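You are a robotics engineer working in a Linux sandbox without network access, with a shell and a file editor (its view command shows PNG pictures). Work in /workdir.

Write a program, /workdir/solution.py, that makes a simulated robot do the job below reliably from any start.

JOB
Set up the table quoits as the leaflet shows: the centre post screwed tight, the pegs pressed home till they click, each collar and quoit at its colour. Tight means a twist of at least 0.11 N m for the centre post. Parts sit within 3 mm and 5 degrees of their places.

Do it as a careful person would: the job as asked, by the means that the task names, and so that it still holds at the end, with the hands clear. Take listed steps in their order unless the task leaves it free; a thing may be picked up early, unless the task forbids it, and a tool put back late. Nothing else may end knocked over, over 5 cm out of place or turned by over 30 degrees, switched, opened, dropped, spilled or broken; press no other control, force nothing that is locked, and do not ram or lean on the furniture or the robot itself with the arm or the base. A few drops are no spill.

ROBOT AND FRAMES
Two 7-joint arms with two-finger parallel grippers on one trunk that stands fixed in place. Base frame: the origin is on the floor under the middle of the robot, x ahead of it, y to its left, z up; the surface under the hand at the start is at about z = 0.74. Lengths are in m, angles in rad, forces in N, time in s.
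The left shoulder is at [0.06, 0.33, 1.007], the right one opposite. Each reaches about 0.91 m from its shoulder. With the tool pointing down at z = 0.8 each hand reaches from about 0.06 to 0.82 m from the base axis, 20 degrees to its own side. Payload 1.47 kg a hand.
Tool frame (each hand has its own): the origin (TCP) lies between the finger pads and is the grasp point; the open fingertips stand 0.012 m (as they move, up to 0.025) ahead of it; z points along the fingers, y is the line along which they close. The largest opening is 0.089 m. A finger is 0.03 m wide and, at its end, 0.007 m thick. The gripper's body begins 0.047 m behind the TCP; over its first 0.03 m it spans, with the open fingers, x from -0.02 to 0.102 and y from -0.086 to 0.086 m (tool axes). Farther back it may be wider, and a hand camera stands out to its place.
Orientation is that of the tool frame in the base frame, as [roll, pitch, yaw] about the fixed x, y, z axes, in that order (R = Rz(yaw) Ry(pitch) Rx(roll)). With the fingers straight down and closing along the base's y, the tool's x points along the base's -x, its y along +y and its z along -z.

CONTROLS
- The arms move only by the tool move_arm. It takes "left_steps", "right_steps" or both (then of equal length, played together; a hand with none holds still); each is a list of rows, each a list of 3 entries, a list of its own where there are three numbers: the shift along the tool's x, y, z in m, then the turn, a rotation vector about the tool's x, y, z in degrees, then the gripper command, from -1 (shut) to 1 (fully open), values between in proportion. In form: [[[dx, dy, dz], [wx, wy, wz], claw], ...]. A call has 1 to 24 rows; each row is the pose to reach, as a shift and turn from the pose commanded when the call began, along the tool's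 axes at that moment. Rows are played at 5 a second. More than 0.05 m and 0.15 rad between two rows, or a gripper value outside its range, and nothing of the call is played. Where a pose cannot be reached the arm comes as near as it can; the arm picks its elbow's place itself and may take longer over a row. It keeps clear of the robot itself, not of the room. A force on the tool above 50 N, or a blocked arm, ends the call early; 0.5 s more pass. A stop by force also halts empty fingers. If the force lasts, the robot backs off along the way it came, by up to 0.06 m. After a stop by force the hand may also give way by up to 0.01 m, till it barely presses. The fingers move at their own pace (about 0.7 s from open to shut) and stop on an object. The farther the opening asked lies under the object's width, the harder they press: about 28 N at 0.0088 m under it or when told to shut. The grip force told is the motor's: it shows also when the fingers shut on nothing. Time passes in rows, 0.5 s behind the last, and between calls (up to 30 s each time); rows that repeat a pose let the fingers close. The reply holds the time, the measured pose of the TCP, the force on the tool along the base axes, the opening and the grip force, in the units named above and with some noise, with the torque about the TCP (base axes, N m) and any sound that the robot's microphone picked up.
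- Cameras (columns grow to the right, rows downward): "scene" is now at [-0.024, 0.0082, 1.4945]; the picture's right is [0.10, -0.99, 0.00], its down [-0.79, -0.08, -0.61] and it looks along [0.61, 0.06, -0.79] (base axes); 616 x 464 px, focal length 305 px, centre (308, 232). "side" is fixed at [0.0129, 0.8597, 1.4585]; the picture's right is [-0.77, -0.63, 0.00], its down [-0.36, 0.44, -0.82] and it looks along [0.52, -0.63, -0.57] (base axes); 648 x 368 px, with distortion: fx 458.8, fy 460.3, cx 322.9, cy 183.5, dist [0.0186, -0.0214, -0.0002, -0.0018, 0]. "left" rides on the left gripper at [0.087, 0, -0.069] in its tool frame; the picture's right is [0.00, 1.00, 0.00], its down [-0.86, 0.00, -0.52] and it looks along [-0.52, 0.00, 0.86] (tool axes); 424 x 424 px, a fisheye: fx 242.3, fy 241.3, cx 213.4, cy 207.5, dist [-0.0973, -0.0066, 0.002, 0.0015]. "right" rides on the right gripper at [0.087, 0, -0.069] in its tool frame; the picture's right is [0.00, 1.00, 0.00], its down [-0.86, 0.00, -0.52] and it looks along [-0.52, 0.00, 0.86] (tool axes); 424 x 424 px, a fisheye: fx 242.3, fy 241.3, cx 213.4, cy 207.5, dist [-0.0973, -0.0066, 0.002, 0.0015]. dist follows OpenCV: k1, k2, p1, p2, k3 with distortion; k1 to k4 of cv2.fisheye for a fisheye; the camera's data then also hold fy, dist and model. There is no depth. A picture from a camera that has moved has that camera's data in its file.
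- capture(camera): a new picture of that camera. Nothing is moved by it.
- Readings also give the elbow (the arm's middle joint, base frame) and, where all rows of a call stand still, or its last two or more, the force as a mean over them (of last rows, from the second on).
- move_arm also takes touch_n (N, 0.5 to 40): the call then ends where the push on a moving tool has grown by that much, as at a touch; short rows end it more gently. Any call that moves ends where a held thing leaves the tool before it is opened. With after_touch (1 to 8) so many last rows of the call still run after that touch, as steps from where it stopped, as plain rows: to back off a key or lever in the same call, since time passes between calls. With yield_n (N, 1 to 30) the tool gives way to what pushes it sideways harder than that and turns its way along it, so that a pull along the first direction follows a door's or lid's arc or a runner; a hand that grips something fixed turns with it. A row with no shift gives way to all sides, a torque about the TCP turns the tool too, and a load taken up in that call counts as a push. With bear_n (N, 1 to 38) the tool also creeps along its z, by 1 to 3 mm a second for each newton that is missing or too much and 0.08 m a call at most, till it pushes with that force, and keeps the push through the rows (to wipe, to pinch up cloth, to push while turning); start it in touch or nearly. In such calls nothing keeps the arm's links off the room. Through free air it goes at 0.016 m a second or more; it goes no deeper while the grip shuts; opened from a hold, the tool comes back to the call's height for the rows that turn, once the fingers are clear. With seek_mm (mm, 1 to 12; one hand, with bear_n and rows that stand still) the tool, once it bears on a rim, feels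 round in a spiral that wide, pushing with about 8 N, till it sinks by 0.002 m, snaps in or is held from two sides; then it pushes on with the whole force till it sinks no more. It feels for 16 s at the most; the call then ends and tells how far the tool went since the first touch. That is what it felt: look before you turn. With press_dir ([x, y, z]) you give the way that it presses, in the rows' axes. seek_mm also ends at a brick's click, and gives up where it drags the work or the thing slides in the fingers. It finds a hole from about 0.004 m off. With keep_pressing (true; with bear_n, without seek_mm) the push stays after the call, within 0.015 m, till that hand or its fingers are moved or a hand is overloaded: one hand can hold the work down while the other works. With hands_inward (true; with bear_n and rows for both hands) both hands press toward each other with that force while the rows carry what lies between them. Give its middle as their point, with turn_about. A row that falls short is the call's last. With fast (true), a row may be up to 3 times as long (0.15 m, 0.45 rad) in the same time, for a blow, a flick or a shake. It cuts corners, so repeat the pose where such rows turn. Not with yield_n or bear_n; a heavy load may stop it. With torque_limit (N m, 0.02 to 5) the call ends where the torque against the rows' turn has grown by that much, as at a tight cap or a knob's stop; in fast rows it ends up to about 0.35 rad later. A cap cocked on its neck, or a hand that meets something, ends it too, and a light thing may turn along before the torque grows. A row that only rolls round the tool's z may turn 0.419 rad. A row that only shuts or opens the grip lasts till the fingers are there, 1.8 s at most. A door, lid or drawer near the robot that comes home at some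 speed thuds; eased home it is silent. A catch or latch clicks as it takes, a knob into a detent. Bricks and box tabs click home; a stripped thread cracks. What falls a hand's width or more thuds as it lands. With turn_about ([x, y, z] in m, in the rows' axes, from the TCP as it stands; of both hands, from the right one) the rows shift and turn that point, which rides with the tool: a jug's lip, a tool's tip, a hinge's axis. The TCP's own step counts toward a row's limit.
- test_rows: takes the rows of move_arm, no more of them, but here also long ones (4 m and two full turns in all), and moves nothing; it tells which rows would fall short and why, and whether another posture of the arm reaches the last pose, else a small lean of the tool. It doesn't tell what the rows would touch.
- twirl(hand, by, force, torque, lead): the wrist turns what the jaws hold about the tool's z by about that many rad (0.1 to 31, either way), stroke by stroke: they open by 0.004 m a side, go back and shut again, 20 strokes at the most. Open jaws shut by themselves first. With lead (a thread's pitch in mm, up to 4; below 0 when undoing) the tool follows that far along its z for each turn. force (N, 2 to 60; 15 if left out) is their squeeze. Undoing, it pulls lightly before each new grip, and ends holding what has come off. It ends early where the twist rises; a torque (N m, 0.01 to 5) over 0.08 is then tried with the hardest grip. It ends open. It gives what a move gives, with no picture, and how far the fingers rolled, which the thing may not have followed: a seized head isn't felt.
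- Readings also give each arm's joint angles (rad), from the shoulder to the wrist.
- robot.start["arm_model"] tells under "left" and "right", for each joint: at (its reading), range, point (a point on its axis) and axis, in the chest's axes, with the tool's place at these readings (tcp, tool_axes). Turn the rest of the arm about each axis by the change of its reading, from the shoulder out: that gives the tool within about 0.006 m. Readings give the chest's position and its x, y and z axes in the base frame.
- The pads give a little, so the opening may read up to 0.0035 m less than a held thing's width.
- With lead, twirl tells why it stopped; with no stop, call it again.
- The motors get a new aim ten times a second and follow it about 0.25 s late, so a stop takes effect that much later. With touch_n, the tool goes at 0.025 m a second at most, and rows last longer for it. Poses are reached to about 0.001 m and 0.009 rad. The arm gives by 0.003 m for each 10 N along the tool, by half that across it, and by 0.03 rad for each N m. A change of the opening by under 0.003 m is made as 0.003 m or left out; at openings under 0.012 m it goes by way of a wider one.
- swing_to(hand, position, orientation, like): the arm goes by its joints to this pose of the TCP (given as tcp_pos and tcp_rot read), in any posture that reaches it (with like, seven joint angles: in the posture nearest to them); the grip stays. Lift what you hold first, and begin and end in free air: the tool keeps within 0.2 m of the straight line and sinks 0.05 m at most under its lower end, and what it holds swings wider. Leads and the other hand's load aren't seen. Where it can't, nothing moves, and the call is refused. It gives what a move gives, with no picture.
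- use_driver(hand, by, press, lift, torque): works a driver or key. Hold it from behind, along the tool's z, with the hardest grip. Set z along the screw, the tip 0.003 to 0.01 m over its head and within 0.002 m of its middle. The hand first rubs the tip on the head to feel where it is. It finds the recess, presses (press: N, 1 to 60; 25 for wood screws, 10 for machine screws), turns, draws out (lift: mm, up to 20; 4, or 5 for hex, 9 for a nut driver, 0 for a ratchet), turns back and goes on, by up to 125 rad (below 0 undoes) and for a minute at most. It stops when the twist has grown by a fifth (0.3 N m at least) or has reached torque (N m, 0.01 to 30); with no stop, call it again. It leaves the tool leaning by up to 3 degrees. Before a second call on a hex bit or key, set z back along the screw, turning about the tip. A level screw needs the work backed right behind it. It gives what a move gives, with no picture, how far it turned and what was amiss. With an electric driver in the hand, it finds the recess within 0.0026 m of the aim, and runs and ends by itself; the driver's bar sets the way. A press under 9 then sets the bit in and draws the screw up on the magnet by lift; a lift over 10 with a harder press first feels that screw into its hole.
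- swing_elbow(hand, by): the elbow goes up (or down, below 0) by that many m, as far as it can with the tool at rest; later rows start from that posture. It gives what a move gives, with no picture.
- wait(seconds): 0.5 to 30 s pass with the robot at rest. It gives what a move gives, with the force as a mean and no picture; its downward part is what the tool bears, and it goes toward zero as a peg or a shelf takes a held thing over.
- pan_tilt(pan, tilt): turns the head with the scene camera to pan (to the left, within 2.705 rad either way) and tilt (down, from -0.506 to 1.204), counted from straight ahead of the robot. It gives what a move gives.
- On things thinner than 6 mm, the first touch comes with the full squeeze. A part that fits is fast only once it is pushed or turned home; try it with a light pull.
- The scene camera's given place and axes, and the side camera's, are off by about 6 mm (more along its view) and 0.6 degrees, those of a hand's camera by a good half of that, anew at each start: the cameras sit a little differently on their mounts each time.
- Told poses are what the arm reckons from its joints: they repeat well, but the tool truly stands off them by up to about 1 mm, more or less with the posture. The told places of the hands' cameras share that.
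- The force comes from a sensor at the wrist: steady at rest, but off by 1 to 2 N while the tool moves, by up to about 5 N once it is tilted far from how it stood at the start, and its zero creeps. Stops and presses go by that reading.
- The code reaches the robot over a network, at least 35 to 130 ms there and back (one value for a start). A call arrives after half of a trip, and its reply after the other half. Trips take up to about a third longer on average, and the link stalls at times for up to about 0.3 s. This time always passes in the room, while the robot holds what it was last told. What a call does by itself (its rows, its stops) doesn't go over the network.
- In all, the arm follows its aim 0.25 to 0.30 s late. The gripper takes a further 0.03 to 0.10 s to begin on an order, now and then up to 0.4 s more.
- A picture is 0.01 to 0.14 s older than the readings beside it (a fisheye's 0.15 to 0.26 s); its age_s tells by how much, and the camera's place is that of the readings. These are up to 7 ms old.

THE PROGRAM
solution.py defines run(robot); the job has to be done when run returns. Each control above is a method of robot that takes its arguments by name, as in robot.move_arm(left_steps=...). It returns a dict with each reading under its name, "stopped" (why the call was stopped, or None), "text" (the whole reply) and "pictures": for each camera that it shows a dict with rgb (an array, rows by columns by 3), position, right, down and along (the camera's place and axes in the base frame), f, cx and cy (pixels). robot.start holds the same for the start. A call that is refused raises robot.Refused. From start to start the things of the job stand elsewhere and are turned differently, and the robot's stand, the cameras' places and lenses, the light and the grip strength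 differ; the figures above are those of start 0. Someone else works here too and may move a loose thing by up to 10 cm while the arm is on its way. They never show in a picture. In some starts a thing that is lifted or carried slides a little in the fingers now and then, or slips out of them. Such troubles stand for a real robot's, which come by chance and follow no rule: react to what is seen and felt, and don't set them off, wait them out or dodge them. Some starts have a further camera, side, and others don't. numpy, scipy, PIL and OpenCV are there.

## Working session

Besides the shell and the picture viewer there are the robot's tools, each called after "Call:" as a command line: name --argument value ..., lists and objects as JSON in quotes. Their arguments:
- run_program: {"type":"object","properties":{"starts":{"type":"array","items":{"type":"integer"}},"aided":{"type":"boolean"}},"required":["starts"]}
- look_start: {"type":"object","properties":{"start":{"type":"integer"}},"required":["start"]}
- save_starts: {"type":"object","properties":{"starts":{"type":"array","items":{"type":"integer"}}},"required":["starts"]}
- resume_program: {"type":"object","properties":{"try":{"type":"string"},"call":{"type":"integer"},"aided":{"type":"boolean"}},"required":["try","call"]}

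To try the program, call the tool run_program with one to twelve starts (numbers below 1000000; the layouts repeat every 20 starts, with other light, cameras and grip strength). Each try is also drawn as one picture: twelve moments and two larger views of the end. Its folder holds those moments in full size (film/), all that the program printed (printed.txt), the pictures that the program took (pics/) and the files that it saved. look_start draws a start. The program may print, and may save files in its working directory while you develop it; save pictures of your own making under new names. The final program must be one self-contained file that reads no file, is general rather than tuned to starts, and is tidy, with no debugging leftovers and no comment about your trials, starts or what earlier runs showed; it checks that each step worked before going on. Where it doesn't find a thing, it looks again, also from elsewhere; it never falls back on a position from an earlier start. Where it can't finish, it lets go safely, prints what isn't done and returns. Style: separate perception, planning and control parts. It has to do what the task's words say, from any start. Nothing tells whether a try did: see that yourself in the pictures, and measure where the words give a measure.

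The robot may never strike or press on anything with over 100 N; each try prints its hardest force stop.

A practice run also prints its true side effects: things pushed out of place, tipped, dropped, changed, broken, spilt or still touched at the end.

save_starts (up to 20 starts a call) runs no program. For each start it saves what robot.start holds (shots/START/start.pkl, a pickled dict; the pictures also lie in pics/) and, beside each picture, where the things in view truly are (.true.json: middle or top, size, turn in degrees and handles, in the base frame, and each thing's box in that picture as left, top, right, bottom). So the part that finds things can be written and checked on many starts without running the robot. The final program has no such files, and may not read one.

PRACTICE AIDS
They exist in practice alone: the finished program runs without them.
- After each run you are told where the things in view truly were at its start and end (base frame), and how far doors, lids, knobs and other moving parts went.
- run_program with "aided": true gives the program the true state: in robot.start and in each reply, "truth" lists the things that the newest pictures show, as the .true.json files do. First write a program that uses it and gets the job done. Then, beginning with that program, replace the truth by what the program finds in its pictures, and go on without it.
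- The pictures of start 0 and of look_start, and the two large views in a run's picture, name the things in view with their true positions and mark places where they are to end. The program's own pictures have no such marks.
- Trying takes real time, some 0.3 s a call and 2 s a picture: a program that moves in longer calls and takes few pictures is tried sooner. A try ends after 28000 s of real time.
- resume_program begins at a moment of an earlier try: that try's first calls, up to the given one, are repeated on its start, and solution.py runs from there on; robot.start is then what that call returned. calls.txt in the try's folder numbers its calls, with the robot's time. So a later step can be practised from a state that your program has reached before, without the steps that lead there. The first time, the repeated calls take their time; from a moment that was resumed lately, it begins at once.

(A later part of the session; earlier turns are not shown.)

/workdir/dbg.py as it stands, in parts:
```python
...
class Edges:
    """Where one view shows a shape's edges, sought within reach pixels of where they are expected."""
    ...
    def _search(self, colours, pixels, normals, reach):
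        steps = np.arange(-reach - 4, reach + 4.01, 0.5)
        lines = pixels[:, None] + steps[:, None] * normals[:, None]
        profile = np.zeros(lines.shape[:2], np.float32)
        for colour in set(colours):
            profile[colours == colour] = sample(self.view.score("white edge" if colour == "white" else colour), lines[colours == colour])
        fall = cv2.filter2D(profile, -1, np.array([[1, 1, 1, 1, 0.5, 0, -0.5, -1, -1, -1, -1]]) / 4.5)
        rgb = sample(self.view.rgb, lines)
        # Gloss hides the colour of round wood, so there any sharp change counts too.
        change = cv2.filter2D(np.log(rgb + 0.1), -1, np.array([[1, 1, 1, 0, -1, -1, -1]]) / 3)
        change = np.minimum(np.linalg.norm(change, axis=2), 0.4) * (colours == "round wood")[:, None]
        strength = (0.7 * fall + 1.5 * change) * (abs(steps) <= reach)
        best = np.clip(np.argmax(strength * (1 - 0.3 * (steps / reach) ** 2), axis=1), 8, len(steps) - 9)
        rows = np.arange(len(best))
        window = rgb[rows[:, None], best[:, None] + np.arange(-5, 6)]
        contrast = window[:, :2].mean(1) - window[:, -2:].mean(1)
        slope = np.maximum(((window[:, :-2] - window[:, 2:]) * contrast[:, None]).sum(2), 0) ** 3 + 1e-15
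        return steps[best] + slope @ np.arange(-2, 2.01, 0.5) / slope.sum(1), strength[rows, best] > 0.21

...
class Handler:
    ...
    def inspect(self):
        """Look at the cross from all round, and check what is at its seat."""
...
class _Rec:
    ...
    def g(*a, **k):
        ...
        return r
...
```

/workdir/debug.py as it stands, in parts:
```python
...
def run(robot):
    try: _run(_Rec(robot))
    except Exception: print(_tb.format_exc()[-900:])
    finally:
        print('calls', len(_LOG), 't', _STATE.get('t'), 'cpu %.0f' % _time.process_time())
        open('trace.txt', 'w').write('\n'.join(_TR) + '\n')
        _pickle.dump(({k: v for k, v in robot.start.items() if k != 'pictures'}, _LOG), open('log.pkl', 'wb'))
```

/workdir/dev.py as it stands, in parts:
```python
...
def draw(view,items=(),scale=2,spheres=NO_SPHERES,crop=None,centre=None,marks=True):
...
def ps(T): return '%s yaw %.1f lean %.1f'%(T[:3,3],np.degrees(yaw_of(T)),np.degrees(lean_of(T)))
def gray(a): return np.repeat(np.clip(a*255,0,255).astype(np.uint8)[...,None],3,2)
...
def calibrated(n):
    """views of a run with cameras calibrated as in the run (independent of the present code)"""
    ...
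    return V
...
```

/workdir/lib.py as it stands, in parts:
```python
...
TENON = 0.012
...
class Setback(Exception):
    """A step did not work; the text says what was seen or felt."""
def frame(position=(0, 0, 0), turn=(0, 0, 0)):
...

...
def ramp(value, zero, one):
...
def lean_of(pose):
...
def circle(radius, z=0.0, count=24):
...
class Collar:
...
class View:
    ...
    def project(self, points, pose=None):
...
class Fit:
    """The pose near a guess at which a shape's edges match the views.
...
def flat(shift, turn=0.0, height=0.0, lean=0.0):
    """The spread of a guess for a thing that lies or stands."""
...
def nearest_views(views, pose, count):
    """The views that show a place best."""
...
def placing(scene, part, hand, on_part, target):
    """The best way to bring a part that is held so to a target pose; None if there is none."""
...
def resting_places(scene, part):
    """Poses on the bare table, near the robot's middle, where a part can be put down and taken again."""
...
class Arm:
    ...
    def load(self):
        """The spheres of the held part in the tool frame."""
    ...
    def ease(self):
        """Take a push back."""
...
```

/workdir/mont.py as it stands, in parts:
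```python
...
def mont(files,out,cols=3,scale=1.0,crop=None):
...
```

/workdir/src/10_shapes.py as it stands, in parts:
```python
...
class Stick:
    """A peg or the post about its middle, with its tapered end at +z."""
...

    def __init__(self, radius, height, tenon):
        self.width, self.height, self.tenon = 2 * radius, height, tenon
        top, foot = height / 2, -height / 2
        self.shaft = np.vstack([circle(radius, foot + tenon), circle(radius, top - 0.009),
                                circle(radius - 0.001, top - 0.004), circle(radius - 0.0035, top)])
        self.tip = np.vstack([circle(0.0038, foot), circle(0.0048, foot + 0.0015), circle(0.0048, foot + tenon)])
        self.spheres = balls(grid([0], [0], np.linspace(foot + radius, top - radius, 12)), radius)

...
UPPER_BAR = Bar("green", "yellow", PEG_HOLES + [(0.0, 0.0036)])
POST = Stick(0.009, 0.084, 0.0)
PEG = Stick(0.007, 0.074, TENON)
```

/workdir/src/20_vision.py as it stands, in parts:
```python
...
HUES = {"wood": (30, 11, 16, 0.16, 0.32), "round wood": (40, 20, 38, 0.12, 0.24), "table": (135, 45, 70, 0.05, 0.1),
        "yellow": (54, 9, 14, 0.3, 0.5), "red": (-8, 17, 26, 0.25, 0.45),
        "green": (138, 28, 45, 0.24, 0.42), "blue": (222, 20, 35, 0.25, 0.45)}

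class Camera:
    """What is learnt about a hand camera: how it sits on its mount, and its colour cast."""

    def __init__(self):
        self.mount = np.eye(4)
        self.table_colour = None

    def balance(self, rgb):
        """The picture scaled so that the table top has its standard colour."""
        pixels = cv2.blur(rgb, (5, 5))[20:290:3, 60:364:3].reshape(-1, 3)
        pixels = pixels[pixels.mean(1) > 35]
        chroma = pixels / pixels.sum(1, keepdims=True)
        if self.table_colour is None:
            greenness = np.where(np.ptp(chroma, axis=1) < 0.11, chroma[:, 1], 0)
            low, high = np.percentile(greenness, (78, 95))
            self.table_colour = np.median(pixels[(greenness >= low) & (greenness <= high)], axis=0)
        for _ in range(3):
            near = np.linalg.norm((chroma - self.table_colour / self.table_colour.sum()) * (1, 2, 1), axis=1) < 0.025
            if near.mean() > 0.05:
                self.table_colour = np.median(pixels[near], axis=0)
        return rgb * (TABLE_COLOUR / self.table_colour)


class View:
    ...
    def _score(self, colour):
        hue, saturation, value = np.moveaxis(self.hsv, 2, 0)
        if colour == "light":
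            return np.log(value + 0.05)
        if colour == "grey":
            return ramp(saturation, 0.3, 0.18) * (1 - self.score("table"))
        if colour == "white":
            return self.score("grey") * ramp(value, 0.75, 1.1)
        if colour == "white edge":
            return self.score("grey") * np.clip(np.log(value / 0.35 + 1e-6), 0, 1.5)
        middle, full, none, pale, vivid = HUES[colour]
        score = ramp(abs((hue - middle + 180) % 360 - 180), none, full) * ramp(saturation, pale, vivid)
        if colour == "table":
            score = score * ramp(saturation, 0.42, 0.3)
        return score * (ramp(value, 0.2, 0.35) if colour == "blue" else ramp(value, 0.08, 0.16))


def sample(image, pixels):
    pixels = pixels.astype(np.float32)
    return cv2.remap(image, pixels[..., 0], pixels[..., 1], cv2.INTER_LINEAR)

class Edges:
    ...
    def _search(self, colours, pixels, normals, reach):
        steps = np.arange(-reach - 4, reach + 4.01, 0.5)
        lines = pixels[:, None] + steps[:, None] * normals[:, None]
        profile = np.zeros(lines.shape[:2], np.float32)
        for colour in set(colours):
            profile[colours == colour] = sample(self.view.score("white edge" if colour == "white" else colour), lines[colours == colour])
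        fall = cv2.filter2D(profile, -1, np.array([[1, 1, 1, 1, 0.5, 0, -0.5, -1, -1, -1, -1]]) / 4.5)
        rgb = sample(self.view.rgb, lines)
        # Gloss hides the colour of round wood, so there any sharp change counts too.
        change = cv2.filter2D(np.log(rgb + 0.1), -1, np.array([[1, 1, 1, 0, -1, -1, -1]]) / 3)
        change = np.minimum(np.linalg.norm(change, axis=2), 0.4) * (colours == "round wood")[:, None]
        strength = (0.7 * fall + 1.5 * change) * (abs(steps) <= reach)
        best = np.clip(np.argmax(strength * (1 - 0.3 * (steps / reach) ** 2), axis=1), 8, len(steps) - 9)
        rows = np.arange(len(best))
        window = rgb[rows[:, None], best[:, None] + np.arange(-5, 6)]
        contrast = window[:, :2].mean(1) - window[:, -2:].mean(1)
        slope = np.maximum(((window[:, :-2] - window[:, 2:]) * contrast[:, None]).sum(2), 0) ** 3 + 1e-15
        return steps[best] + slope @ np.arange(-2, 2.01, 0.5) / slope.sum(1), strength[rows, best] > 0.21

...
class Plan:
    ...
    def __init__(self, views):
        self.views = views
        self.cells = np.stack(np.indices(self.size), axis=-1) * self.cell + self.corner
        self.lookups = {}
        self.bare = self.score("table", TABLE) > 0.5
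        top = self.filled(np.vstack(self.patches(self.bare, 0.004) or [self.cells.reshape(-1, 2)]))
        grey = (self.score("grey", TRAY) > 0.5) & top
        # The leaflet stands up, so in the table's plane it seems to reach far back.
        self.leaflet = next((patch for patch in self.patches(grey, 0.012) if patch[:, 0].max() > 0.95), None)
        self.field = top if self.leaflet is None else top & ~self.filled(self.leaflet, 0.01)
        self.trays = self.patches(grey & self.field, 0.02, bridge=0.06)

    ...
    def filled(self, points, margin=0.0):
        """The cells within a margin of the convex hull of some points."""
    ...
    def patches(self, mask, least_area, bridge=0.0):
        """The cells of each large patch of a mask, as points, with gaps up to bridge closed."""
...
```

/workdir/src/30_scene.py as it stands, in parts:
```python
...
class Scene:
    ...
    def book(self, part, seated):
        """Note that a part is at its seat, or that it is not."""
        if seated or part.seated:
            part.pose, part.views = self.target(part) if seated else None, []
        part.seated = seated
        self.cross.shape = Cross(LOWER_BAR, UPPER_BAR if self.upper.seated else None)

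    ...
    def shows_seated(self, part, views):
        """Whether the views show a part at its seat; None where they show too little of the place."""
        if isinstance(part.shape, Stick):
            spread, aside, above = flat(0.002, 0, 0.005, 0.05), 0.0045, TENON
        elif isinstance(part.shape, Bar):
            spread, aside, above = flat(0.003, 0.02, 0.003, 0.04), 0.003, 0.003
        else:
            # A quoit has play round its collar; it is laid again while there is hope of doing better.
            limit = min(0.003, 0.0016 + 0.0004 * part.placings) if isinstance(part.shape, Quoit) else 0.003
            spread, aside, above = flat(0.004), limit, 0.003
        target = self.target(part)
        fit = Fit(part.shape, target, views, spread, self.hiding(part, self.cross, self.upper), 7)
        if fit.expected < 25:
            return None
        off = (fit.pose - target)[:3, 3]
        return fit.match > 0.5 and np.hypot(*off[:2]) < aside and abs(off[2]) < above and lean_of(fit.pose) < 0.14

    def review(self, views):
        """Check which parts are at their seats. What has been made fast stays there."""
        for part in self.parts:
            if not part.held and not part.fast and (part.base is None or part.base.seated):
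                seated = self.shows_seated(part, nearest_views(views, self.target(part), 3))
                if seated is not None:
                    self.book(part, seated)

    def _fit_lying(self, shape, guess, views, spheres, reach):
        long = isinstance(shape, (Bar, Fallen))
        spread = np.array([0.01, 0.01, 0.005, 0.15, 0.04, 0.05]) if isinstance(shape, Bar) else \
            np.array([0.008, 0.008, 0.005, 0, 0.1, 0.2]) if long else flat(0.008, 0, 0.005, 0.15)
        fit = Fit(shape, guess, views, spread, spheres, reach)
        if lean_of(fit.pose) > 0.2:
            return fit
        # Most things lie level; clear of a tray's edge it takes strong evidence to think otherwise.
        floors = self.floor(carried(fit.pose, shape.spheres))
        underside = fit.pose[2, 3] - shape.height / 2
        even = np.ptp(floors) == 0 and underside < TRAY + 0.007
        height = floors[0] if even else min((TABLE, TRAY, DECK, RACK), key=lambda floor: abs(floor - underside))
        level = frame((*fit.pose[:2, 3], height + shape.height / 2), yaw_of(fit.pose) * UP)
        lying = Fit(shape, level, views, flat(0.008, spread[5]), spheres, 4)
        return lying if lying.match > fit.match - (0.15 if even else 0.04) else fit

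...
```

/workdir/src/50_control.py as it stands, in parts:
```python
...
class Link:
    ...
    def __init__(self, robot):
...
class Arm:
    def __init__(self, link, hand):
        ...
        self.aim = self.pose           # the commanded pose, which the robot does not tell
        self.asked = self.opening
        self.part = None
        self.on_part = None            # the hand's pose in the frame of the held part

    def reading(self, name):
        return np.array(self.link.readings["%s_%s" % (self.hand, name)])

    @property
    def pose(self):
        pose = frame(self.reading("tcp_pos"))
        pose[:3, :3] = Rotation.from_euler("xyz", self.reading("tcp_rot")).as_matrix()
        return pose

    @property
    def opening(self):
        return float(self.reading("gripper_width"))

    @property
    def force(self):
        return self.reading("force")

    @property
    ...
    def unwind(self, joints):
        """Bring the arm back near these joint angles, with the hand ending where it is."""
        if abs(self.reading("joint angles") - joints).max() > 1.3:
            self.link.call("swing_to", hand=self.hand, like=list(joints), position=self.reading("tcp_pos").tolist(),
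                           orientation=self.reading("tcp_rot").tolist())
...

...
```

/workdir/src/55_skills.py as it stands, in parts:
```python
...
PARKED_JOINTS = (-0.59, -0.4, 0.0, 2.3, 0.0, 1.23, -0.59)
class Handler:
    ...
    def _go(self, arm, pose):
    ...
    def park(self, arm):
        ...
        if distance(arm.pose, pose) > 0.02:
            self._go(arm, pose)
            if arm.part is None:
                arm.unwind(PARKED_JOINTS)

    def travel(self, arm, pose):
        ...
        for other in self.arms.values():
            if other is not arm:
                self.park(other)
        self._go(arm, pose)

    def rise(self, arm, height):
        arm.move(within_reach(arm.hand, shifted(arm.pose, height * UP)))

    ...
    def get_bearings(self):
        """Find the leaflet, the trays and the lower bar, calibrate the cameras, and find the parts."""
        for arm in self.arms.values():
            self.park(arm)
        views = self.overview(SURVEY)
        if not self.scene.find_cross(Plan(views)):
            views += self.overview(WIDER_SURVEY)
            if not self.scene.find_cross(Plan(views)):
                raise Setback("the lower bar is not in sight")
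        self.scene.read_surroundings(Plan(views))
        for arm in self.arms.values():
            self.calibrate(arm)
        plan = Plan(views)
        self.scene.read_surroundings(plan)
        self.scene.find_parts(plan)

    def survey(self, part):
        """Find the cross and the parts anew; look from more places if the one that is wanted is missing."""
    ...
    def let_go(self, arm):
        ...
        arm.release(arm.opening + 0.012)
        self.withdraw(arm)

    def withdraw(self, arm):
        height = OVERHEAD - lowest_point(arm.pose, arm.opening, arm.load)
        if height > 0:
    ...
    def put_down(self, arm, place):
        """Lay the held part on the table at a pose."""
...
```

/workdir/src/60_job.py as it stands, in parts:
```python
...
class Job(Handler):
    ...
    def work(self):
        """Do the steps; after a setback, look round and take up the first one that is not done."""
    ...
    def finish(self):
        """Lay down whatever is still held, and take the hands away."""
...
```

```bash
cd /workdir && cp -r src old/src_020 && python3 - <<'E'
import re
def sub(f,a,b):
    s=open('src/'+f).read(); assert s.count(a)==1,(f,a,s.count(a)); open('src/'+f,'w').write(s.replace(a,b))
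# shapes
sub('10_shapes.py','def __init__(self, radius, height, tenon):','def __init__(self, radius, height, taper, tenon):')
sub('10_shapes.py','''circle(radius, top - 0.009),
                                circle(radius - 0.001, top - 0.004), circle(radius - 0.0035, top)])''','''circle(radius, top - taper),
                                circle(radius - 0.001, top - 0.43 * taper), circle(radius - 0.0033, top)])''')
sub('10_shapes.py','POST = Stick(0.009, 0.084, 0.0)\nPEG = Stick(0.007, 0.074, TENON)','POST = Stick(0.009, 0.084, 0.009, 0.0)\nPEG = Stick(0.007, 0.074, 0.005, TENON)')
# colours
sub('20_vision.py','"yellow": (54, 9, 14, 0.3, 0.5)','"yellow": (48, 15, 20, 0.3, 0.5)')
sub('20_vision.py','''        if colour == "table":
            score = score * ramp(saturation, 0.42, 0.3)
''','''        if colour == "table":
            score = score * ramp(saturation, 0.42, 0.3)
        elif colour == "yellow":
            # In shade yellow takes on the hue of wood, but grows more vivid.
            score = score * ramp(hue + 40 * saturation, 62, 68)
        elif "wood" in colour:
            score = score * (1 - self.score("yellow") * ramp(saturation, 0.5, 0.62))
''')
sub('20_vision.py','''        top = self.filled(np.vstack(self.patches(self.bare, 0.004) or [self.cells.reshape(-1, 2)]))
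''','''        top = self.filled(np.vstack(self.patches(self.bare, 0.03, bridge=0.02) or [self.cells.reshape(-1, 2)]))
''')
# scene
sub('30_scene.py','''        part.seated = seated
''','''        part.seated = seated
''')
sub('30_scene.py','''        return fit.match > 0.5 and np.hypot(*off[:2]) < aside and abs(off[2]) < above and lean_of(fit.pose) < 0.14
''','''        return bool(fit.match > 0.5 and np.hypot(*off[:2]) < aside and abs(off[2]) < above and lean_of(fit.pose) < 0.14)
''')
sub('30_scene.py','''        """Check which parts are at their seats. What has been made fast stays there."""
        for part in self.parts:
            if not part.held and not part.fast and (part.base is None or part.base.seated):
''','''        """Check which parts are at their seats. What has been made fast or built upon stays there."""
        for part in self.parts:
            settled = part.fast or any(other.seated for other in self.parts if other.base is part)
            if not part.held and not settled and (part.base is None or part.base.seated):
''')
# control
sub('50_control.py','''        if abs(self.reading("joint angles") - joints).max() > 1.3:
''','''        if abs(self.reading("joint angles") - joints).max() > 0.45:
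''')
sub('50_control.py','''    @property
    def held_pose(self):''','''    @property
    def wound_up(self):
        """Whether the shoulder has turned round behind the upper arm, where its range soon ends."""
        return abs(self.reading("joint angles")[2]) > np.pi / 2

    @property
    def held_pose(self):''')
sub('55_skills.py','''            self._go(arm, pose)
            if arm.part is None:
                arm.unwind(PARKED_JOINTS)
''','''            self._go(arm, pose)
            arm.unwind(PARKED_JOINTS)
''')
sub('55_skills.py','''            if other is not arm:
                self.park(other)
        self._go(arm, pose)
''','''            if other is not arm:
                self.park(other)
        if arm.wound_up:
            self.park(arm)
        self._go(arm, pose)
''')
sub('60_job.py','''            self.withdraw(arm)
        if part.held:
''','''            self.withdraw(arm)
            self.park(arm)
        if part.held:
''')
E
./build.sh lib && python3 mk.py 020_32 020_33 020_34 020_35 2>&1 | tail; python3 ev.py 0 2>&1 | cut -c1-260
```

```text
DIVERGED at 3 move_arm ['right_steps'] swing_to ['hand', 'like', 'position', 'orientation']
DIVERGED at 5 move_arm ['right_steps'] swing_to ['hand', 'like', 'position', 'orientation']
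DIVERGED at 3 move_arm ['right_steps'] swing_to ['hand', 'like', 'position', 'orientation']
DIVERGED at 5 move_arm ['right_steps'] swing_to ['hand', 'like', 'position', 'orientation']
013_21 True leaf [ 0.8335 -0.2341] 0.23 trays 0.141 10 14.8s []
013_22 True leaf [ 0.8155 -0.0658] 0.4 trays 0.142 10 14.5s ['blue collar [2.8 1.1 0.5] l0/0']
013_23 True leaf [ 0.8369 -0.0828] 0.38 trays 0.142 10 14.0s []
013_24 True leaf [ 0.7624 -0.0872] 0.37 trays 0.140 10 14.3s ['upper bar [ 4.8 -2.3  2. ] l0/9', 'yellow collar [-1.  -0.2  2.1] l12/0', 'green quoit [-2.6 -0.7 -3.7] l12/11']
013_25 True leaf [ 0.822 -0.127] 0.33 trays 0.140 10 13.8s ['peg for blue [-2.7 -0.7  0.4] l0/0', 'yellow collar [-0.9 -0.9  2.6] l7/0']
013_26 True leaf [ 0.8018 -0.0911] 0.37 trays 0.143 10 14.0s []
013_27 True leaf [ 0.8174 -0.1095] 0.35 trays 0.138 10 14.3s []
013_28 True leaf [ 0.7555 -0.1445] 0.32 trays 0.144 10 14.2s []
013_29 True leaf [ 0.8037 -0.1431] 0.32 trays 0.145 10 14.0s []
013_30 True leaf [ 0.8766 -0.0826] 0.38 trays 0.145 10 13.9s ['centre post [-2.5  1.2  0.1] l0/0', 'peg for red [-2.9  0.3 -0. ] l0/0']
019_0 True leaf [ 0.7699 -0.128 ] 0.34 trays 0.142 10 13.5s ['yellow collar [-0.2  0.6  2.4] l13/0']
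019_31 True leaf [ 0.8175 -0.1732] 0.29 trays 0.141 10 12.0s []
020_32 True leaf [ 0.7748 -0.0741] 0.39 trays 0.143 10 17.1s ['upper bar [1.8 3.5 3.7] l4/0', 'centre post [2.6 2.8 2. ] l0/0', 'peg for blue [2.7 2.8 0.8] l0/0', 'peg for green [2.7 3.  0.8] l0/0', 'peg for yellow [-5.7  1.6  0.2] l0/0', 'peg for red [-264.1 
020_33 True leaf [ 0.8113 -0.2553] 0.21 trays 0.145 10 16.9s ['upper bar [2.9 3.4 5.4] l2/0', 'centre post [-261.7  379.8  -41. ] l90/0', 'peg for blue [ -2.4 -53.6   0. ] l0/0', 'peg for green [4.3 2.6 0.5] l0/0', 'peg for yellow [ 0.3 -3.6  0.2] l0/0', 'peg 
020_34 True leaf [ 0.8082 -0.1913] 0.27 trays 0.145 10 18.0s ['upper bar [ 4.9  1.7 -0. ] l0/0', 'centre post [-105.4 -826.8  -41. ] l90/0', 'peg for blue [  2.  -51.7  -0.1] l0/0', 'peg for green [4.  0.7 0.2] l0/0', 'peg for yellow [ -83.  -878.1  -41. ] l90
020_35 True leaf [ 0.7815 -0.2521] 0.22 trays 0.142 10 15.1s ['upper bar [-2.2  0.2 -9.8] l2/0', 'centre post [-254.4 -276.4  -21. ] l90/0', 'peg for blue [ -1.7 -54.5  -1.3] l0/0', 'blue collar [-1.8  0.5 -9.1] l24/27', 'green collar [ -1.7   0.1 -10.2] l2/0'
```

```bash
cd /workdir && cat > mk.py <<'E'
"""cache survey views of runs: mk.py 013_21 ..."""
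from dev import *
for n in sys.argv[1:]:
    V=calibrated(n); caps=sorted(V)
    vs=[V[i] for i in caps[:7]]
    T={}
    for v in vs:
        for t in v.truth or []: T[(t['name'],tuple(t['centre']))]=t
    pickle.dump((vs,list(T.values()),[V[i] for i in caps[7:17]]),open('cache/%s.pkl'%n,'wb'))
E
python3 mk.py 020_32 020_33 020_34 020_35 2>&1 | tail; python3 ev.py 020 2>&1 | cut -c1-360
```

```text
020_32 True leaf [ 0.767  -0.0485] 0.42 trays 0.142 10 12.8s ['upper bar [-1.   0.8  2.2] l4/0']
020_33 True leaf [ 0.8052 -0.2964] 0.17 trays 0.145 10 12.8s []
020_34 True leaf [ 0.8029 -0.2501] 0.21 trays 0.143 10 12.8s []
020_35 True leaf [ 0.7863 -0.214 ] 0.25 trays 0.140 10 12.6s []
```

```bash
cd /workdir && cat > /tmp/c.py <<'E'
import sys; sys.path.insert(0,'/workdir')
from dev import *
ims=[]
for n in ('013_24','013_25','019_0','020_33'):
    vs,T,_=pickle.load(open('cache/%s.pkl'%n,'rb'))
    for v in vs: v.scores={}
    t=[t for t in T if t['name']=='yellow collar'][0]; P=frame(t['centre']); sh=Collar('yellow')
    near=nearest_views(vs,P,2)
    f=Fit(sh,P,near,flat(.008,0,.005,.15)); g=Fit(sh,P,near,flat(.008))
    print(n,ps(f.pose),f.match,ps(g.pose),g.match,t['centre'])
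    for v in near:
        ims.append(draw(v,[(sh,g.pose)],scale=5,crop=26))
        c=np.clip(v.project(P[:3,3]),26,398).astype(int)
        ims.append(cv2.resize(gray(v.score('yellow'))[c[1]-26:c[1]+26,c[0]-26:c[0]+26],(260,260),interpolation=0))
mont(ims,'pics/m.png',4,1)
E
python3 /tmp/c.py
```

```text
013_24 [0.57   0.2538 0.7562] yaw -0.6 lean 12.5 0.9810126582278481 [0.5695 0.2536 0.754 ] yaw 0.0 lean 0.0 0.8037974683544303 [0.571, 0.254, 0.754]
013_25 [0.6361 0.2851 0.7566] yaw 0.2 lean 6.6 0.9937106918238994 [0.6361 0.2854 0.754 ] yaw -0.0 lean 0.0 0.9177215189873418 [0.637, 0.286, 0.754]
019_0 [0.5427 0.2546 0.7566] yaw -0.6 lean 12.7 0.9873417721518988 [0.5424 0.2542 0.754 ] yaw 0.0 lean 0.0 0.8227848101265823 [0.543, 0.254, 0.754]
020_33 [0.5938 0.1507 0.7562] yaw -0.2 lean 7.1 0.9254658385093167 [0.5937 0.1504 0.754 ] yaw 0.0 lean 0.0 0.9056603773584906 [0.594, 0.15, 0.754]
```

View /workdir/pics/m.png

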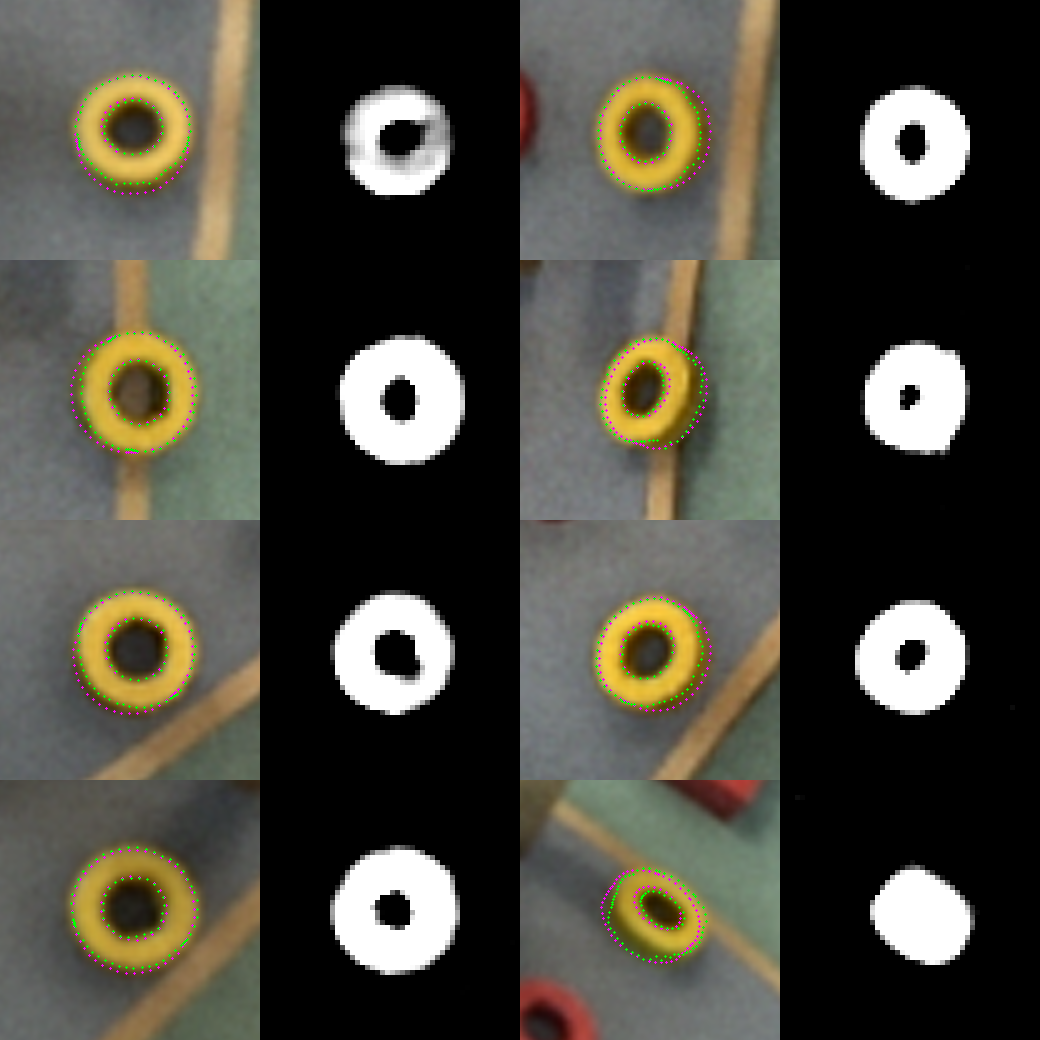

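```bash
cd /workdir && cat > /tmp/c.py <<'E'
import sys; sys.path.insert(0,'/workdir')
from dev import *
import dbg,inspect,textwrap
src=textwrap.dedent(inspect.getsource(Edges._search))
data=[]
for f in sorted(glob.glob('cache/*')):
    vs,T,_=pickle.load(open(f,'rb'))
    for t in T:
        if ('collar' in t['name'] or 'quoit' in t['name']) and t['tilt']<1 and 'leaf' not in t['name']:
            c,k=t['name'].split()[:2]; P=frame(t['centre']); data.append((t['name'],(Collar if k=='collar' else Quoit)(c),P,nearest_views(vs,P,2)))
    for v in vs: v.scores={}
for p in (0,0.5,0.8,1):
    s=src.replace("contrast = window","window = window / (window.sum(2, keepdims=True) + 0.15) ** (%f * ~np.isin(colours, ('light','white')))[:, None, None]\n    contrast = window"%p)
    g={}; exec(s,dbg.__dict__,g); Edges._search=g['_search']
    R={}
    for n,sh,P,near in data:
        f=Fit(sh,P,near,flat(.008,0,.005,.15),reach=5); g=Fit(sh,P,near,flat(.008),reach=5)
        R.setdefault(n,[]).append((np.linalg.norm((g.pose-P)[:2,3])*1e3,np.degrees(lean_of(f.pose)),(f.pose-P)[2,3]*1e3,g.match))
    print(p); 
    for n,a in sorted(R.items(),key=lambda x:x[0].split()[::-1]): print('   %-14s'%n,np.mean(a,0).round(2))
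E
python3 /tmp/c.py
```

```text
0
   blue collar    [1.14 1.78 0.18 0.99]
   green collar   [1.19 2.64 0.82 0.98]
   red collar     [1.06 3.14 0.94 0.98]
   white collar   [1.18 1.37 0.49 0.99]
   yellow collar  [1.15 6.77 1.77 0.9 ]
   blue quoit     [0.84 1.74 0.65 0.99]
   green quoit    [0.88 2.3  0.8  0.97]
   red quoit      [1.16 0.98 1.18 0.99]
   white quoit    [1.1  0.56 1.68 0.98]
   yellow quoit   [1.01 0.59 2.04 0.99]
0.5
   blue collar    [1.16 2.   0.62 0.99]
   green collar   [1.22 1.73 1.22 1.  ]
   red collar     [1.04 2.49 1.37 1.  ]
   white collar   [1.18 1.37 0.49 0.99]
   yellow collar  [1.16 4.09 1.86 0.97]
   blue quoit     [0.89 1.04 0.53 1.  ]
   green quoit    [0.93 1.11 0.97 1.  ]
   red quoit      [1.17 1.23 1.02 1.  ]
   white quoit    [1.1  0.56 1.68 0.98]
   yellow quoit   [0.97 0.85 1.53 1.  ]
0.8
   blue collar    [1.17 2.27 0.92 0.99]
   green collar   [1.24 1.37 1.43 1.  ]
   red collar     [1.06 2.53 1.56 1.  ]
   white collar   [1.18 1.37 0.49 0.99]
   yellow collar  [1.19 2.47 1.86 0.98]
   blue quoit     [0.92 1.33 0.42 0.99]
   green quoit    [0.98 1.39 0.97 1.  ]
   red quoit      [1.17 1.52 0.88 1.  ]
   white quoit    [1.1  0.56 1.68 0.98]
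   yellow quoit   [0.96 1.55 0.93 1.  ]
1
   blue collar    [1.17 2.61 1.   0.98]
   green collar   [1.24 1.62 1.47 1.  ]
   red collar     [1.08 2.77 1.61 0.99]
   white collar   [1.18 1.37 0.49 0.99]
   yellow collar  [1.22 2.72 1.89 0.98]
   blue quoit     [0.93 1.54 0.33 0.99]
   green quoit    [1.   1.74 0.9  1.  ]
   red quoit      [1.17 1.68 0.77 1.  ]
   white quoit    [1.1  0.56 1.68 0.98]
   yellow quoit   [0.95 2.1  0.63 1.  ]
```

```bash
cd /workdir && cat > ed.py <<'E'
def sub(f,a,b,n=1):
    s=open('/workdir/src/'+f).read(); assert s.count(a)==n,(f,a,s.count(a)); open('/workdir/src/'+f,'w').write(s.replace(a,b))
E
python3 - <<'E'
from ed import sub
sub('20_vision.py','''        contrast = window[:, :2]''','''        # The edge of a painted part is where its colour ends, however dark its side is.
        window = window / (window.sum(2, keepdims=True) + 0.15) ** (0.7 * np.isin(colours, PAINTS))[:, None, None]
        contrast = window[:, :2]''')
sub('20_vision.py','''

class Camera:''','''PAINTS = ("yellow", "red", "green", "blue")


class Camera:''')
sub('20_vision.py','ramp(hue + 40 * saturation, 62, 68)','ramp(hue + 40 * saturation, 61, 66)')
sub('30_scene.py','''        if lean_of(fit.pose) > 0.2:
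            return fit
''','''        if lean_of(fit.pose) > 0.2 and lean_of(guess) > 0.1:
            return fit
''')
sub('60_job.py','''        for arm in self.arms.values():
            arm.ease()
            self.withdraw(arm)
            self.park(arm)


def run(robot):
    job = Job(robot)
    try:
        job.get_bearings()
        job.work()
        job.finish()
    except Setback as setback:
        print("Stopped: %s." % setback)
''','''        for arm in sorted(self.arms.values(), key=lambda arm: arm.part is None):
            for _ in range(3):
                try:
                    arm.ease()
                    self.withdraw(arm)
                    if arm.part is not None:
                        self.put_aside(arm)
                    self.park(arm)
                    break
                except Setback as setback:
                    print("Setback while taking the %s hand away: %s." % (arm.hand, setback))


def run(robot):
    job = Job(robot)
    try:
        job.get_bearings()
        job.work()
    except Setback as setback:
        print("Stopped: %s." % setback)
    job.finish()
''')
s=open('src/55_skills.py').read()
s+='''
    def put_aside(self, arm):
        """Lay the held part on any free piece of the table."""
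        for place in resting_places(self.scene, arm.part):
            if placing(self.scene, arm.part, arm.hand, arm.on_part, place):
                return self.put_down(arm, place)
        raise Setback("there is no room to put the %s down" % arm.part.name)
'''
open('src/55_skills.py','w').write(s)
E
sed -i 's/print(_tb.format_exc()\[-900:\])/print(_tb.format_exc()[-500:])/' debug.py
./build.sh dev && python3 ev.py 0 2>&1 | cut -c1-260
```

```text
013_21 True leaf [ 0.8335 -0.2341] 0.23 trays 0.141 10 13.6s []
013_22 True leaf [ 0.8155 -0.0658] 0.4 trays 0.142 10 13.3s ['blue collar [2.7 1.3 0.5] l0/0']
013_23 True leaf [ 0.8369 -0.0828] 0.38 trays 0.142 10 13.0s []
013_24 True leaf [ 0.7624 -0.0872] 0.37 trays 0.140 10 13.4s ['upper bar [ 4.8 -2.   2. ] l0/9', 'green quoit [-2.6 -0.4 -2.5] l12/11']
013_25 True leaf [ 0.822 -0.127] 0.33 trays 0.140 10 12.6s ['peg for blue [-2.7 -0.7  0.4] l0/0']
013_26 True leaf [ 0.8018 -0.0911] 0.37 trays 0.143 10 13.0s []
013_27 True leaf [ 0.8174 -0.1095] 0.35 trays 0.138 10 12.8s []
013_28 True leaf [ 0.7555 -0.1445] 0.32 trays 0.144 10 13.5s []
013_29 True leaf [ 0.8037 -0.1431] 0.32 trays 0.145 10 13.4s []
013_30 True leaf [ 0.8766 -0.0826] 0.38 trays 0.145 10 13.4s ['centre post [-2.5  1.2  0.1] l0/0', 'peg for red [-2.9  0.3 -0. ] l0/0']
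019_0 True leaf [ 0.7699 -0.128 ] 0.34 trays 0.142 10 13.1s []
019_31 True leaf [ 0.8175 -0.1732] 0.29 trays 0.141 10 11.9s []
020_32 True leaf [ 0.767  -0.0485] 0.42 trays 0.142 10 12.3s ['upper bar [-1.   0.9  2.3] l4/0']
020_33 True leaf [ 0.8052 -0.2964] 0.17 trays 0.145 10 12.2s []
020_34 True leaf [ 0.8029 -0.2501] 0.21 trays 0.143 10 11.9s []
020_35 True leaf [ 0.7863 -0.214 ] 0.25 trays 0.140 10 11.6s []
```

Call:
run_program --starts '[36,37,38,39,42,43]' --aided true

```text
start 36: the program ran to its end; ended at 1254 s after 618 calls; force stops 0; side effects: none; picture: runs/021_start36/film.png
truly, at the start (base frame, m): lower cross bar middle [0.605, 0.05, 0.757], turned -90.0 degrees; upper cross bar middle [0.463, 0.395, 0.758], turned -96.0 degrees; red collar middle [0.629, 0.301, 0.754], turned -116.0 degrees; red quoit middle [0.55, -0.478, 0.745], turned 177.0 degrees; blue collar middle [0.594, 0.478, 0.754], turned -76.0 degrees; blue quoit middle [0.434, -0.189, 0.753], turned 110.0 degrees; yellow collar middle [0.645, 0.239, 0.754], turned -167.0 degrees; yellow quoit middle [0.586, -0.296, 0.753], turned -97.0 degrees; green collar middle [0.613, 0.358, 0.754], turned 170.0 degrees; green quoit middle [0.452, -0.337, 0.753], turned 39.0 degrees; white collar middle [0.54, 0.384, 0.754], turned 45.0 degrees; white quoit middle [0.612, -0.199, 0.753], turned -58.0 degrees; centre post middle [0.683, 0.26, 0.79], turned -86.0 degrees; peg middle [0.668, 0.464, 0.788], turned -86.0 degrees; peg middle [0.672, 0.414, 0.788], turned -86.0 degrees; peg middle [0.676, 0.364, 0.788], turned -86.0 degrees
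truly, at the end (base frame, m): lower cross bar middle [0.602, 0.058, 0.757], turned -90.0 degrees; upper cross bar middle [0.602, 0.058, 0.75], turned 0.0 degrees; red collar middle [0.602, 0.148, 0.767], turned -132.0 degrees; red quoit middle [0.602, 0.148, 0.766], turned 147.0 degrees; blue collar middle [0.603, -0.032, 0.767], turned -127.0 degrees; blue quoit middle [0.603, -0.032, 0.766], turned 42.0 degrees; yellow collar middle [0.513, 0.058, 0.766], turned 173.0 degrees; yellow quoit middle [0.513, 0.057, 0.765], turned -57.0 degrees; green collar middle [0.692, 0.059, 0.766], turned 130.0 degrees; green quoit middle [0.693, 0.058, 0.765], turned 179.0 degrees; white collar middle [0.603, 0.058, 0.766], turned -2.0 degrees; white quoit middle [0.602, 0.06, 0.766], turned -148.0 degrees; centre post middle [0.602, 0.058, 0.802], turned -124.0 degrees; peg middle [0.602, 0.148, 0.786], turned -116.0 degrees; peg middle [0.512, 0.058, 0.785], turned -176.0 degrees; peg middle [0.693, 0.059, 0.786], turned -66.0 degrees
Setback while trying to put on the green collar: the green collar is not where it was.
Setback while trying to put on the blue quoit: the blue quoit does not seem to be at its place.
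Setback while trying to inspect the cross: something is not at its place.
Setback while trying to put on the yellow collar: no hand can take the yellow collar.
Setback while trying to put on the green collar: no hand can take the green collar.
Setback while trying to put on the green collar: no hand can take the green collar.
Setback while trying to put on the green collar: no hand can take the green collar.
Not done: put on the green collar; put on the yellow collar; put on the green quoit; put on the yellow quoit.
calls 618 t 1253.9 cpu 305

start 37: the program ran to its end; ended at 945 s after 543 calls; force stops 0; side effects: none; picture: runs/021_start37/film.png
truly, at the start (base frame, m): lower cross bar middle [0.655, 0.1, 0.757], turned -90.0 degrees; upper cross bar middle [0.511, 0.498, 0.758], turned 74.0 degrees; red collar middle [0.61, 0.361, 0.754], turned -90.0 degrees; red quoit middle [0.575, -0.405, 0.745], turned -49.0 degrees; blue collar middle [0.699, 0.599, 0.746], turned -142.0 degrees; blue quoit middle [0.513, -0.153, 0.753], turned -82.0 degrees; yellow collar middle [0.627, 0.283, 0.754], turned -46.0 degrees; yellow quoit middle [0.614, -0.225, 0.753], turned -82.0 degrees; green collar middle [0.659, 0.405, 0.754], turned 9.0 degrees; green quoit middle [0.473, -0.267, 0.753], turned 13.0 degrees; white collar middle [0.61, 0.469, 0.754], turned -90.0 degrees; white quoit middle [0.634, -0.107, 0.753], turned -139.0 degrees; centre post middle [0.695, 0.31, 0.79], turned -90.0 degrees; peg middle [0.695, 0.515, 0.788], turned -90.0 degrees; peg middle [0.695, 0.465, 0.788], turned -90.0 degrees; peg middle [0.695, 0.415, 0.788], turned -90.0 degrees
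truly, at the end (base frame, m): lower cross bar middle [0.65, 0.101, 0.757], turned -90.0 degrees; upper cross bar middle [0.65, 0.101, 0.75], turned 0.0 degrees; red collar middle [0.651, 0.191, 0.767], turned -101.0 degrees; red quoit middle [0.651, 0.191, 0.766], turned 95.0 degrees; blue collar middle [0.65, 0.011, 0.767], turned 174.0 degrees; blue quoit middle [0.65, 0.01, 0.766], turned -63.0 degrees; yellow collar middle [0.56, 0.101, 0.766], turned -64.0 degrees; yellow quoit middle [0.561, 0.101, 0.765], turned -52.0 degrees; green collar middle [0.74, 0.101, 0.766], turned 31.0 degrees; green quoit middle [0.74, 0.101, 0.765], turned 12.0 degrees; white collar middle [0.65, 0.101, 0.766], turned -126.0 degrees; white quoit middle [0.651, 0.101, 0.766], turned -127.0 degrees; centre post middle [0.65, 0.101, 0.802], turned -129.0 degrees; peg middle [0.651, 0.191, 0.786], turned -118.0 degrees; peg middle [0.56, 0.101, 0.785], turned -169.0 degrees; peg middle [0.74, 0.101, 0.785], turned 160.0 degrees
Setback while trying to lay the upper bar: the upper bar left the fingers.
The table quoits are set up.
calls 543 t 945.1 cpu 53

start 38: the program ran to its end; ended at 840 s after 502 calls; force stops 0; side effects: none; picture: runs/021_start38/film.png
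truly, at the start (base frame, m): lower cross bar middle [0.605, 0.0, 0.757], turned -90.0 degrees; upper cross bar middle [0.77, 0.392, 0.75], turned -75.0 degrees; red collar middle [0.56, 0.261, 0.754], turned -90.0 degrees; red quoit middle [0.514, -0.506, 0.745], turned -133.0 degrees; blue collar middle [0.609, 0.505, 0.746], turned 17.0 degrees; blue quoit middle [0.514, -0.203, 0.753], turned -14.0 degrees; yellow collar middle [0.584, 0.195, 0.754], turned 171.0 degrees; yellow quoit middle [0.581, -0.294, 0.753], turned -89.0 degrees; green collar middle [0.606, 0.312, 0.754], turned -110.0 degrees; green quoit middle [0.491, -0.305, 0.753], turned -89.0 degrees; white collar middle [0.552, 0.352, 0.754], turned -162.0 degrees; white quoit middle [0.621, -0.21, 0.753], turned -49.0 degrees; centre post middle [0.645, 0.21, 0.79], turned -90.0 degrees; peg middle [0.645, 0.415, 0.788], turned -90.0 degrees; peg middle [0.645, 0.365, 0.788], turned -90.0 degrees; peg middle [0.645, 0.315, 0.788], turned -90.0 degrees
truly, at the end (base frame, m): lower cross bar middle [0.601, 0.005, 0.757], turned -91.0 degrees; upper cross bar middle [0.601, 0.004, 0.75], turned -1.0 degrees; red collar middle [0.602, 0.094, 0.767], turned -99.0 degrees; red quoit middle [0.602, 0.093, 0.766], turned -72.0 degrees; blue collar middle [0.599, -0.085, 0.767], turned -45.0 degrees; blue quoit middle [0.6, -0.085, 0.766], turned -6.0 degrees; yellow collar middle [0.511, 0.006, 0.766], turned 151.0 degrees; yellow quoit middle [0.511, 0.006, 0.765], turned -51.0 degrees; green collar middle [0.691, 0.003, 0.766], turned -143.0 degrees; green quoit middle [0.691, 0.003, 0.765], turned -171.0 degrees; white collar middle [0.601, 0.005, 0.766], turned 168.0 degrees; white quoit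 middle [0.601, 0.004, 0.766], turned 89.0 degrees; centre post middle [0.601, 0.005, 0.802], turned -129.0 degrees; peg middle [0.603, 0.095, 0.785], turned -121.0 degrees; peg middle [0.511, 0.006, 0.785], turned -170.0 degrees; peg middle [0.691, 0.003, 0.785], turned -162.0 degrees
The table quoits are set up.
calls 502 t 839.8 cpu 38

start 39: the program ran to its end; ended at 972 s after 543 calls; force stops 0; side effects: none; picture: runs/021_start39/film.png
truly, at the start (base frame, m): lower cross bar middle [0.655, 0.1, 0.757], turned -90.0 degrees; upper cross bar middle [0.448, 0.242, 0.75], turned 93.0 degrees; red collar middle [0.563, 0.365, 0.754], turned -56.0 degrees; red quoit middle [0.639, -0.382, 0.752], turned 155.0 degrees; blue collar middle [0.62, 0.655, 0.746], turned 142.0 degrees; blue quoit middle [0.488, -0.125, 0.753], turned -72.0 degrees; yellow collar middle [0.591, 0.299, 0.754], turned 3.0 degrees; yellow quoit middle [0.656, -0.241, 0.753], turned -165.0 degrees; green collar middle [0.636, 0.409, 0.754], turned -86.0 degrees; green quoit middle [0.467, -0.258, 0.753], turned -70.0 degrees; white collar middle [0.61, 0.469, 0.754], turned -90.0 degrees; white quoit middle [0.588, -0.142, 0.753], turned 56.0 degrees; centre post middle [0.695, 0.31, 0.79], turned -90.0 degrees; peg middle [0.695, 0.515, 0.788], turned -90.0 degrees; peg middle [0.695, 0.465, 0.788], turned -90.0 degrees; peg middle [0.695, 0.415, 0.788], turned -90.0 degrees
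truly, at the end (base frame, m): lower cross bar middle [0.653, 0.098, 0.757], turned -91.0 degrees; upper cross bar middle [0.653, 0.098, 0.75], turned -1.0 degrees; red collar middle [0.655, 0.188, 0.767], turned -68.0 degrees; red quoit middle [0.654, 0.188, 0.766], turned 153.0 degrees; blue collar middle [0.652, 0.008, 0.767], turned 80.0 degrees; blue quoit middle [0.651, 0.008, 0.766], turned -53.0 degrees; yellow collar middle [0.563, 0.099, 0.766], turned -25.0 degrees; yellow quoit middle [0.563, 0.1, 0.765], turned -137.0 degrees; green collar middle [0.742, 0.096, 0.766], turned 154.0 degrees; green quoit middle [0.742, 0.096, 0.765], turned -101.0 degrees; white collar middle [0.653, 0.098, 0.766], turned -127.0 degrees; white quoit middle [0.653, 0.097, 0.766], turned -36.0 degrees; centre post middle [0.653, 0.098, 0.802], turned -129.0 degrees; peg middle [0.655, 0.188, 0.785], turned -124.0 degrees; peg middle [0.563, 0.099, 0.785], turned -161.0 degrees; peg middle [0.742, 0.096, 0.785], turned -165.0 degrees
Setback while trying to put on the yellow collar: the yellow collar is not where it was.
The table quoits are set up.
calls 543 t 972.1 cpu 45

start 42: the program ran to its end; ended at 874 s after 503 calls; force stops 0; side effects: none; picture: runs/021_start42/film.png
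truly, at the start (base frame, m): lower cross bar middle [0.655, 0.15, 0.757], turned -90.0 degrees; upper cross bar middle [0.512, 0.483, 0.758], turned -100.0 degrees; red collar middle [0.586, 0.414, 0.754], turned -100.0 degrees; red quoit middle [0.631, -0.277, 0.753], turned 76.0 degrees; blue collar middle [0.572, 0.684, 0.746], turned 123.0 degrees; blue quoit middle [0.557, -0.085, 0.753], turned -29.0 degrees; yellow collar middle [0.576, 0.361, 0.754], turned -100.0 degrees; yellow quoit middle [0.655, -0.186, 0.753], turned -22.0 degrees; green collar middle [0.595, 0.467, 0.754], turned -100.0 degrees; green quoit middle [0.531, -0.204, 0.753], turned -52.0 degrees; white collar middle [0.605, 0.521, 0.754], turned -100.0 degrees; white quoit middle [0.694, -0.068, 0.753], turned 128.0 degrees; centre post middle [0.66, 0.349, 0.79], turned -100.0 degrees; peg middle [0.697, 0.551, 0.788], turned -100.0 degrees; peg middle [0.688, 0.502, 0.788], turned -100.0 degrees; peg middle [0.679, 0.452, 0.788], turned -100.0 degrees
truly, at the end (base frame, m): lower cross bar middle [0.65, 0.146, 0.757], turned -90.0 degrees; upper cross bar middle [0.65, 0.145, 0.75], turned 0.0 degrees; red collar middle [0.651, 0.235, 0.767], turned -122.0 degrees; red quoit middle [0.65, 0.235, 0.766], turned 175.0 degrees; blue collar middle [0.649, 0.055, 0.767], turned 73.0 degrees; blue quoit middle [0.65, 0.055, 0.766], turned -9.0 degrees; yellow collar middle [0.56, 0.145, 0.766], turned -162.0 degrees; yellow quoit middle [0.561, 0.146, 0.765], turned 6.0 degrees; green collar middle [0.74, 0.145, 0.766], turned 158.0 degrees; green quoit middle [0.741, 0.144, 0.765], turned -33.0 degrees; white collar middle [0.65, 0.146, 0.766], turned -128.0 degrees; white quoit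 middle [0.649, 0.145, 0.766], turned 147.0 degrees; centre post middle [0.65, 0.146, 0.802], turned -140.0 degrees; peg middle [0.651, 0.235, 0.785], turned -131.0 degrees; peg middle [0.56, 0.146, 0.785], turned -161.0 degrees; peg middle [0.74, 0.145, 0.785], turned -143.0 degrees
The table quoits are set up.
calls 503 t 873.8 cpu 38

start 43: the program ran to its end; ended at 1251 s after 630 calls; force stops 0; side effects: none; picture: runs/021_start43/film.png
truly, at the start (base frame, m): lower cross bar middle [0.655, 0.1, 0.757], turned -90.0 degrees; upper cross bar middle [0.531, 0.407, 0.758], turned -88.0 degrees; red collar middle [0.586, 0.36, 0.754], turned 30.0 degrees; red quoit middle [0.618, -0.368, 0.753], turned -52.0 degrees; blue collar middle [0.602, 0.592, 0.746], turned -9.0 degrees; blue quoit middle [0.475, -0.174, 0.753], turned -74.0 degrees; yellow collar middle [0.645, 0.297, 0.754], turned -61.0 degrees; yellow quoit middle [0.631, -0.228, 0.753], turned 54.0 degrees; green collar middle [0.616, 0.409, 0.754], turned -88.0 degrees; green quoit middle [0.535, -0.253, 0.753], turned -81.0 degrees; white collar middle [0.641, 0.459, 0.754], turned -121.0 degrees; white quoit middle [0.586, -0.145, 0.753], turned 8.0 degrees; centre post middle [0.704, 0.307, 0.79], turned -88.0 degrees; peg middle [0.697, 0.512, 0.788], turned -88.0 degrees; peg middle [0.699, 0.462, 0.788], turned -88.0 degrees; peg middle [0.701, 0.412, 0.788], turned -88.0 degrees
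truly, at the end (base frame, m): lower cross bar middle [0.653, 0.104, 0.757], turned -90.0 degrees; upper cross bar middle [0.653, 0.104, 0.75], turned 0.0 degrees; red collar middle [0.653, 0.194, 0.767], turned 12.0 degrees; red quoit middle [0.654, 0.194, 0.766], turned 88.0 degrees; blue collar middle [0.653, 0.014, 0.767], turned -69.0 degrees; blue quoit middle [0.654, 0.014, 0.766], turned -54.0 degrees; yellow collar middle [0.562, 0.104, 0.766], turned -88.0 degrees; yellow quoit middle [0.564, 0.105, 0.765], turned 83.0 degrees; green collar middle [0.743, 0.104, 0.766], turned 160.0 degrees; green quoit middle [0.743, 0.104, 0.765], turned -61.0 degrees; white collar middle [0.653, 0.104, 0.766], turned -146.0 degrees; white quoit middle [0.652, 0.106, 0.766], turned -81.0 degrees; centre post middle [0.653, 0.104, 0.802], turned -127.0 degrees; peg middle [0.653, 0.194, 0.786], turned -118.0 degrees; peg middle [0.563, 0.104, 0.785], turned -158.0 degrees; peg middle [0.743, 0.104, 0.785], turned -168.0 degrees
Setback while trying to inspect the cross: something is not at its place.
Setback while trying to put on the yellow quoit: the yellow quoit is not in sight.
Setback while trying to put on the yellow collar: no hand can take the yellow collar.
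Setback while trying to put on the yellow collar: no hand can take the yellow collar.
Setback while trying to put on the yellow collar: no hand can take the yellow collar.
Setback while trying to put on the yellow collar: no hand can take the yellow collar.
Not done: put on the yellow collar; put on the yellow quoit.
calls 630 t 1251.1 cpu 300
```

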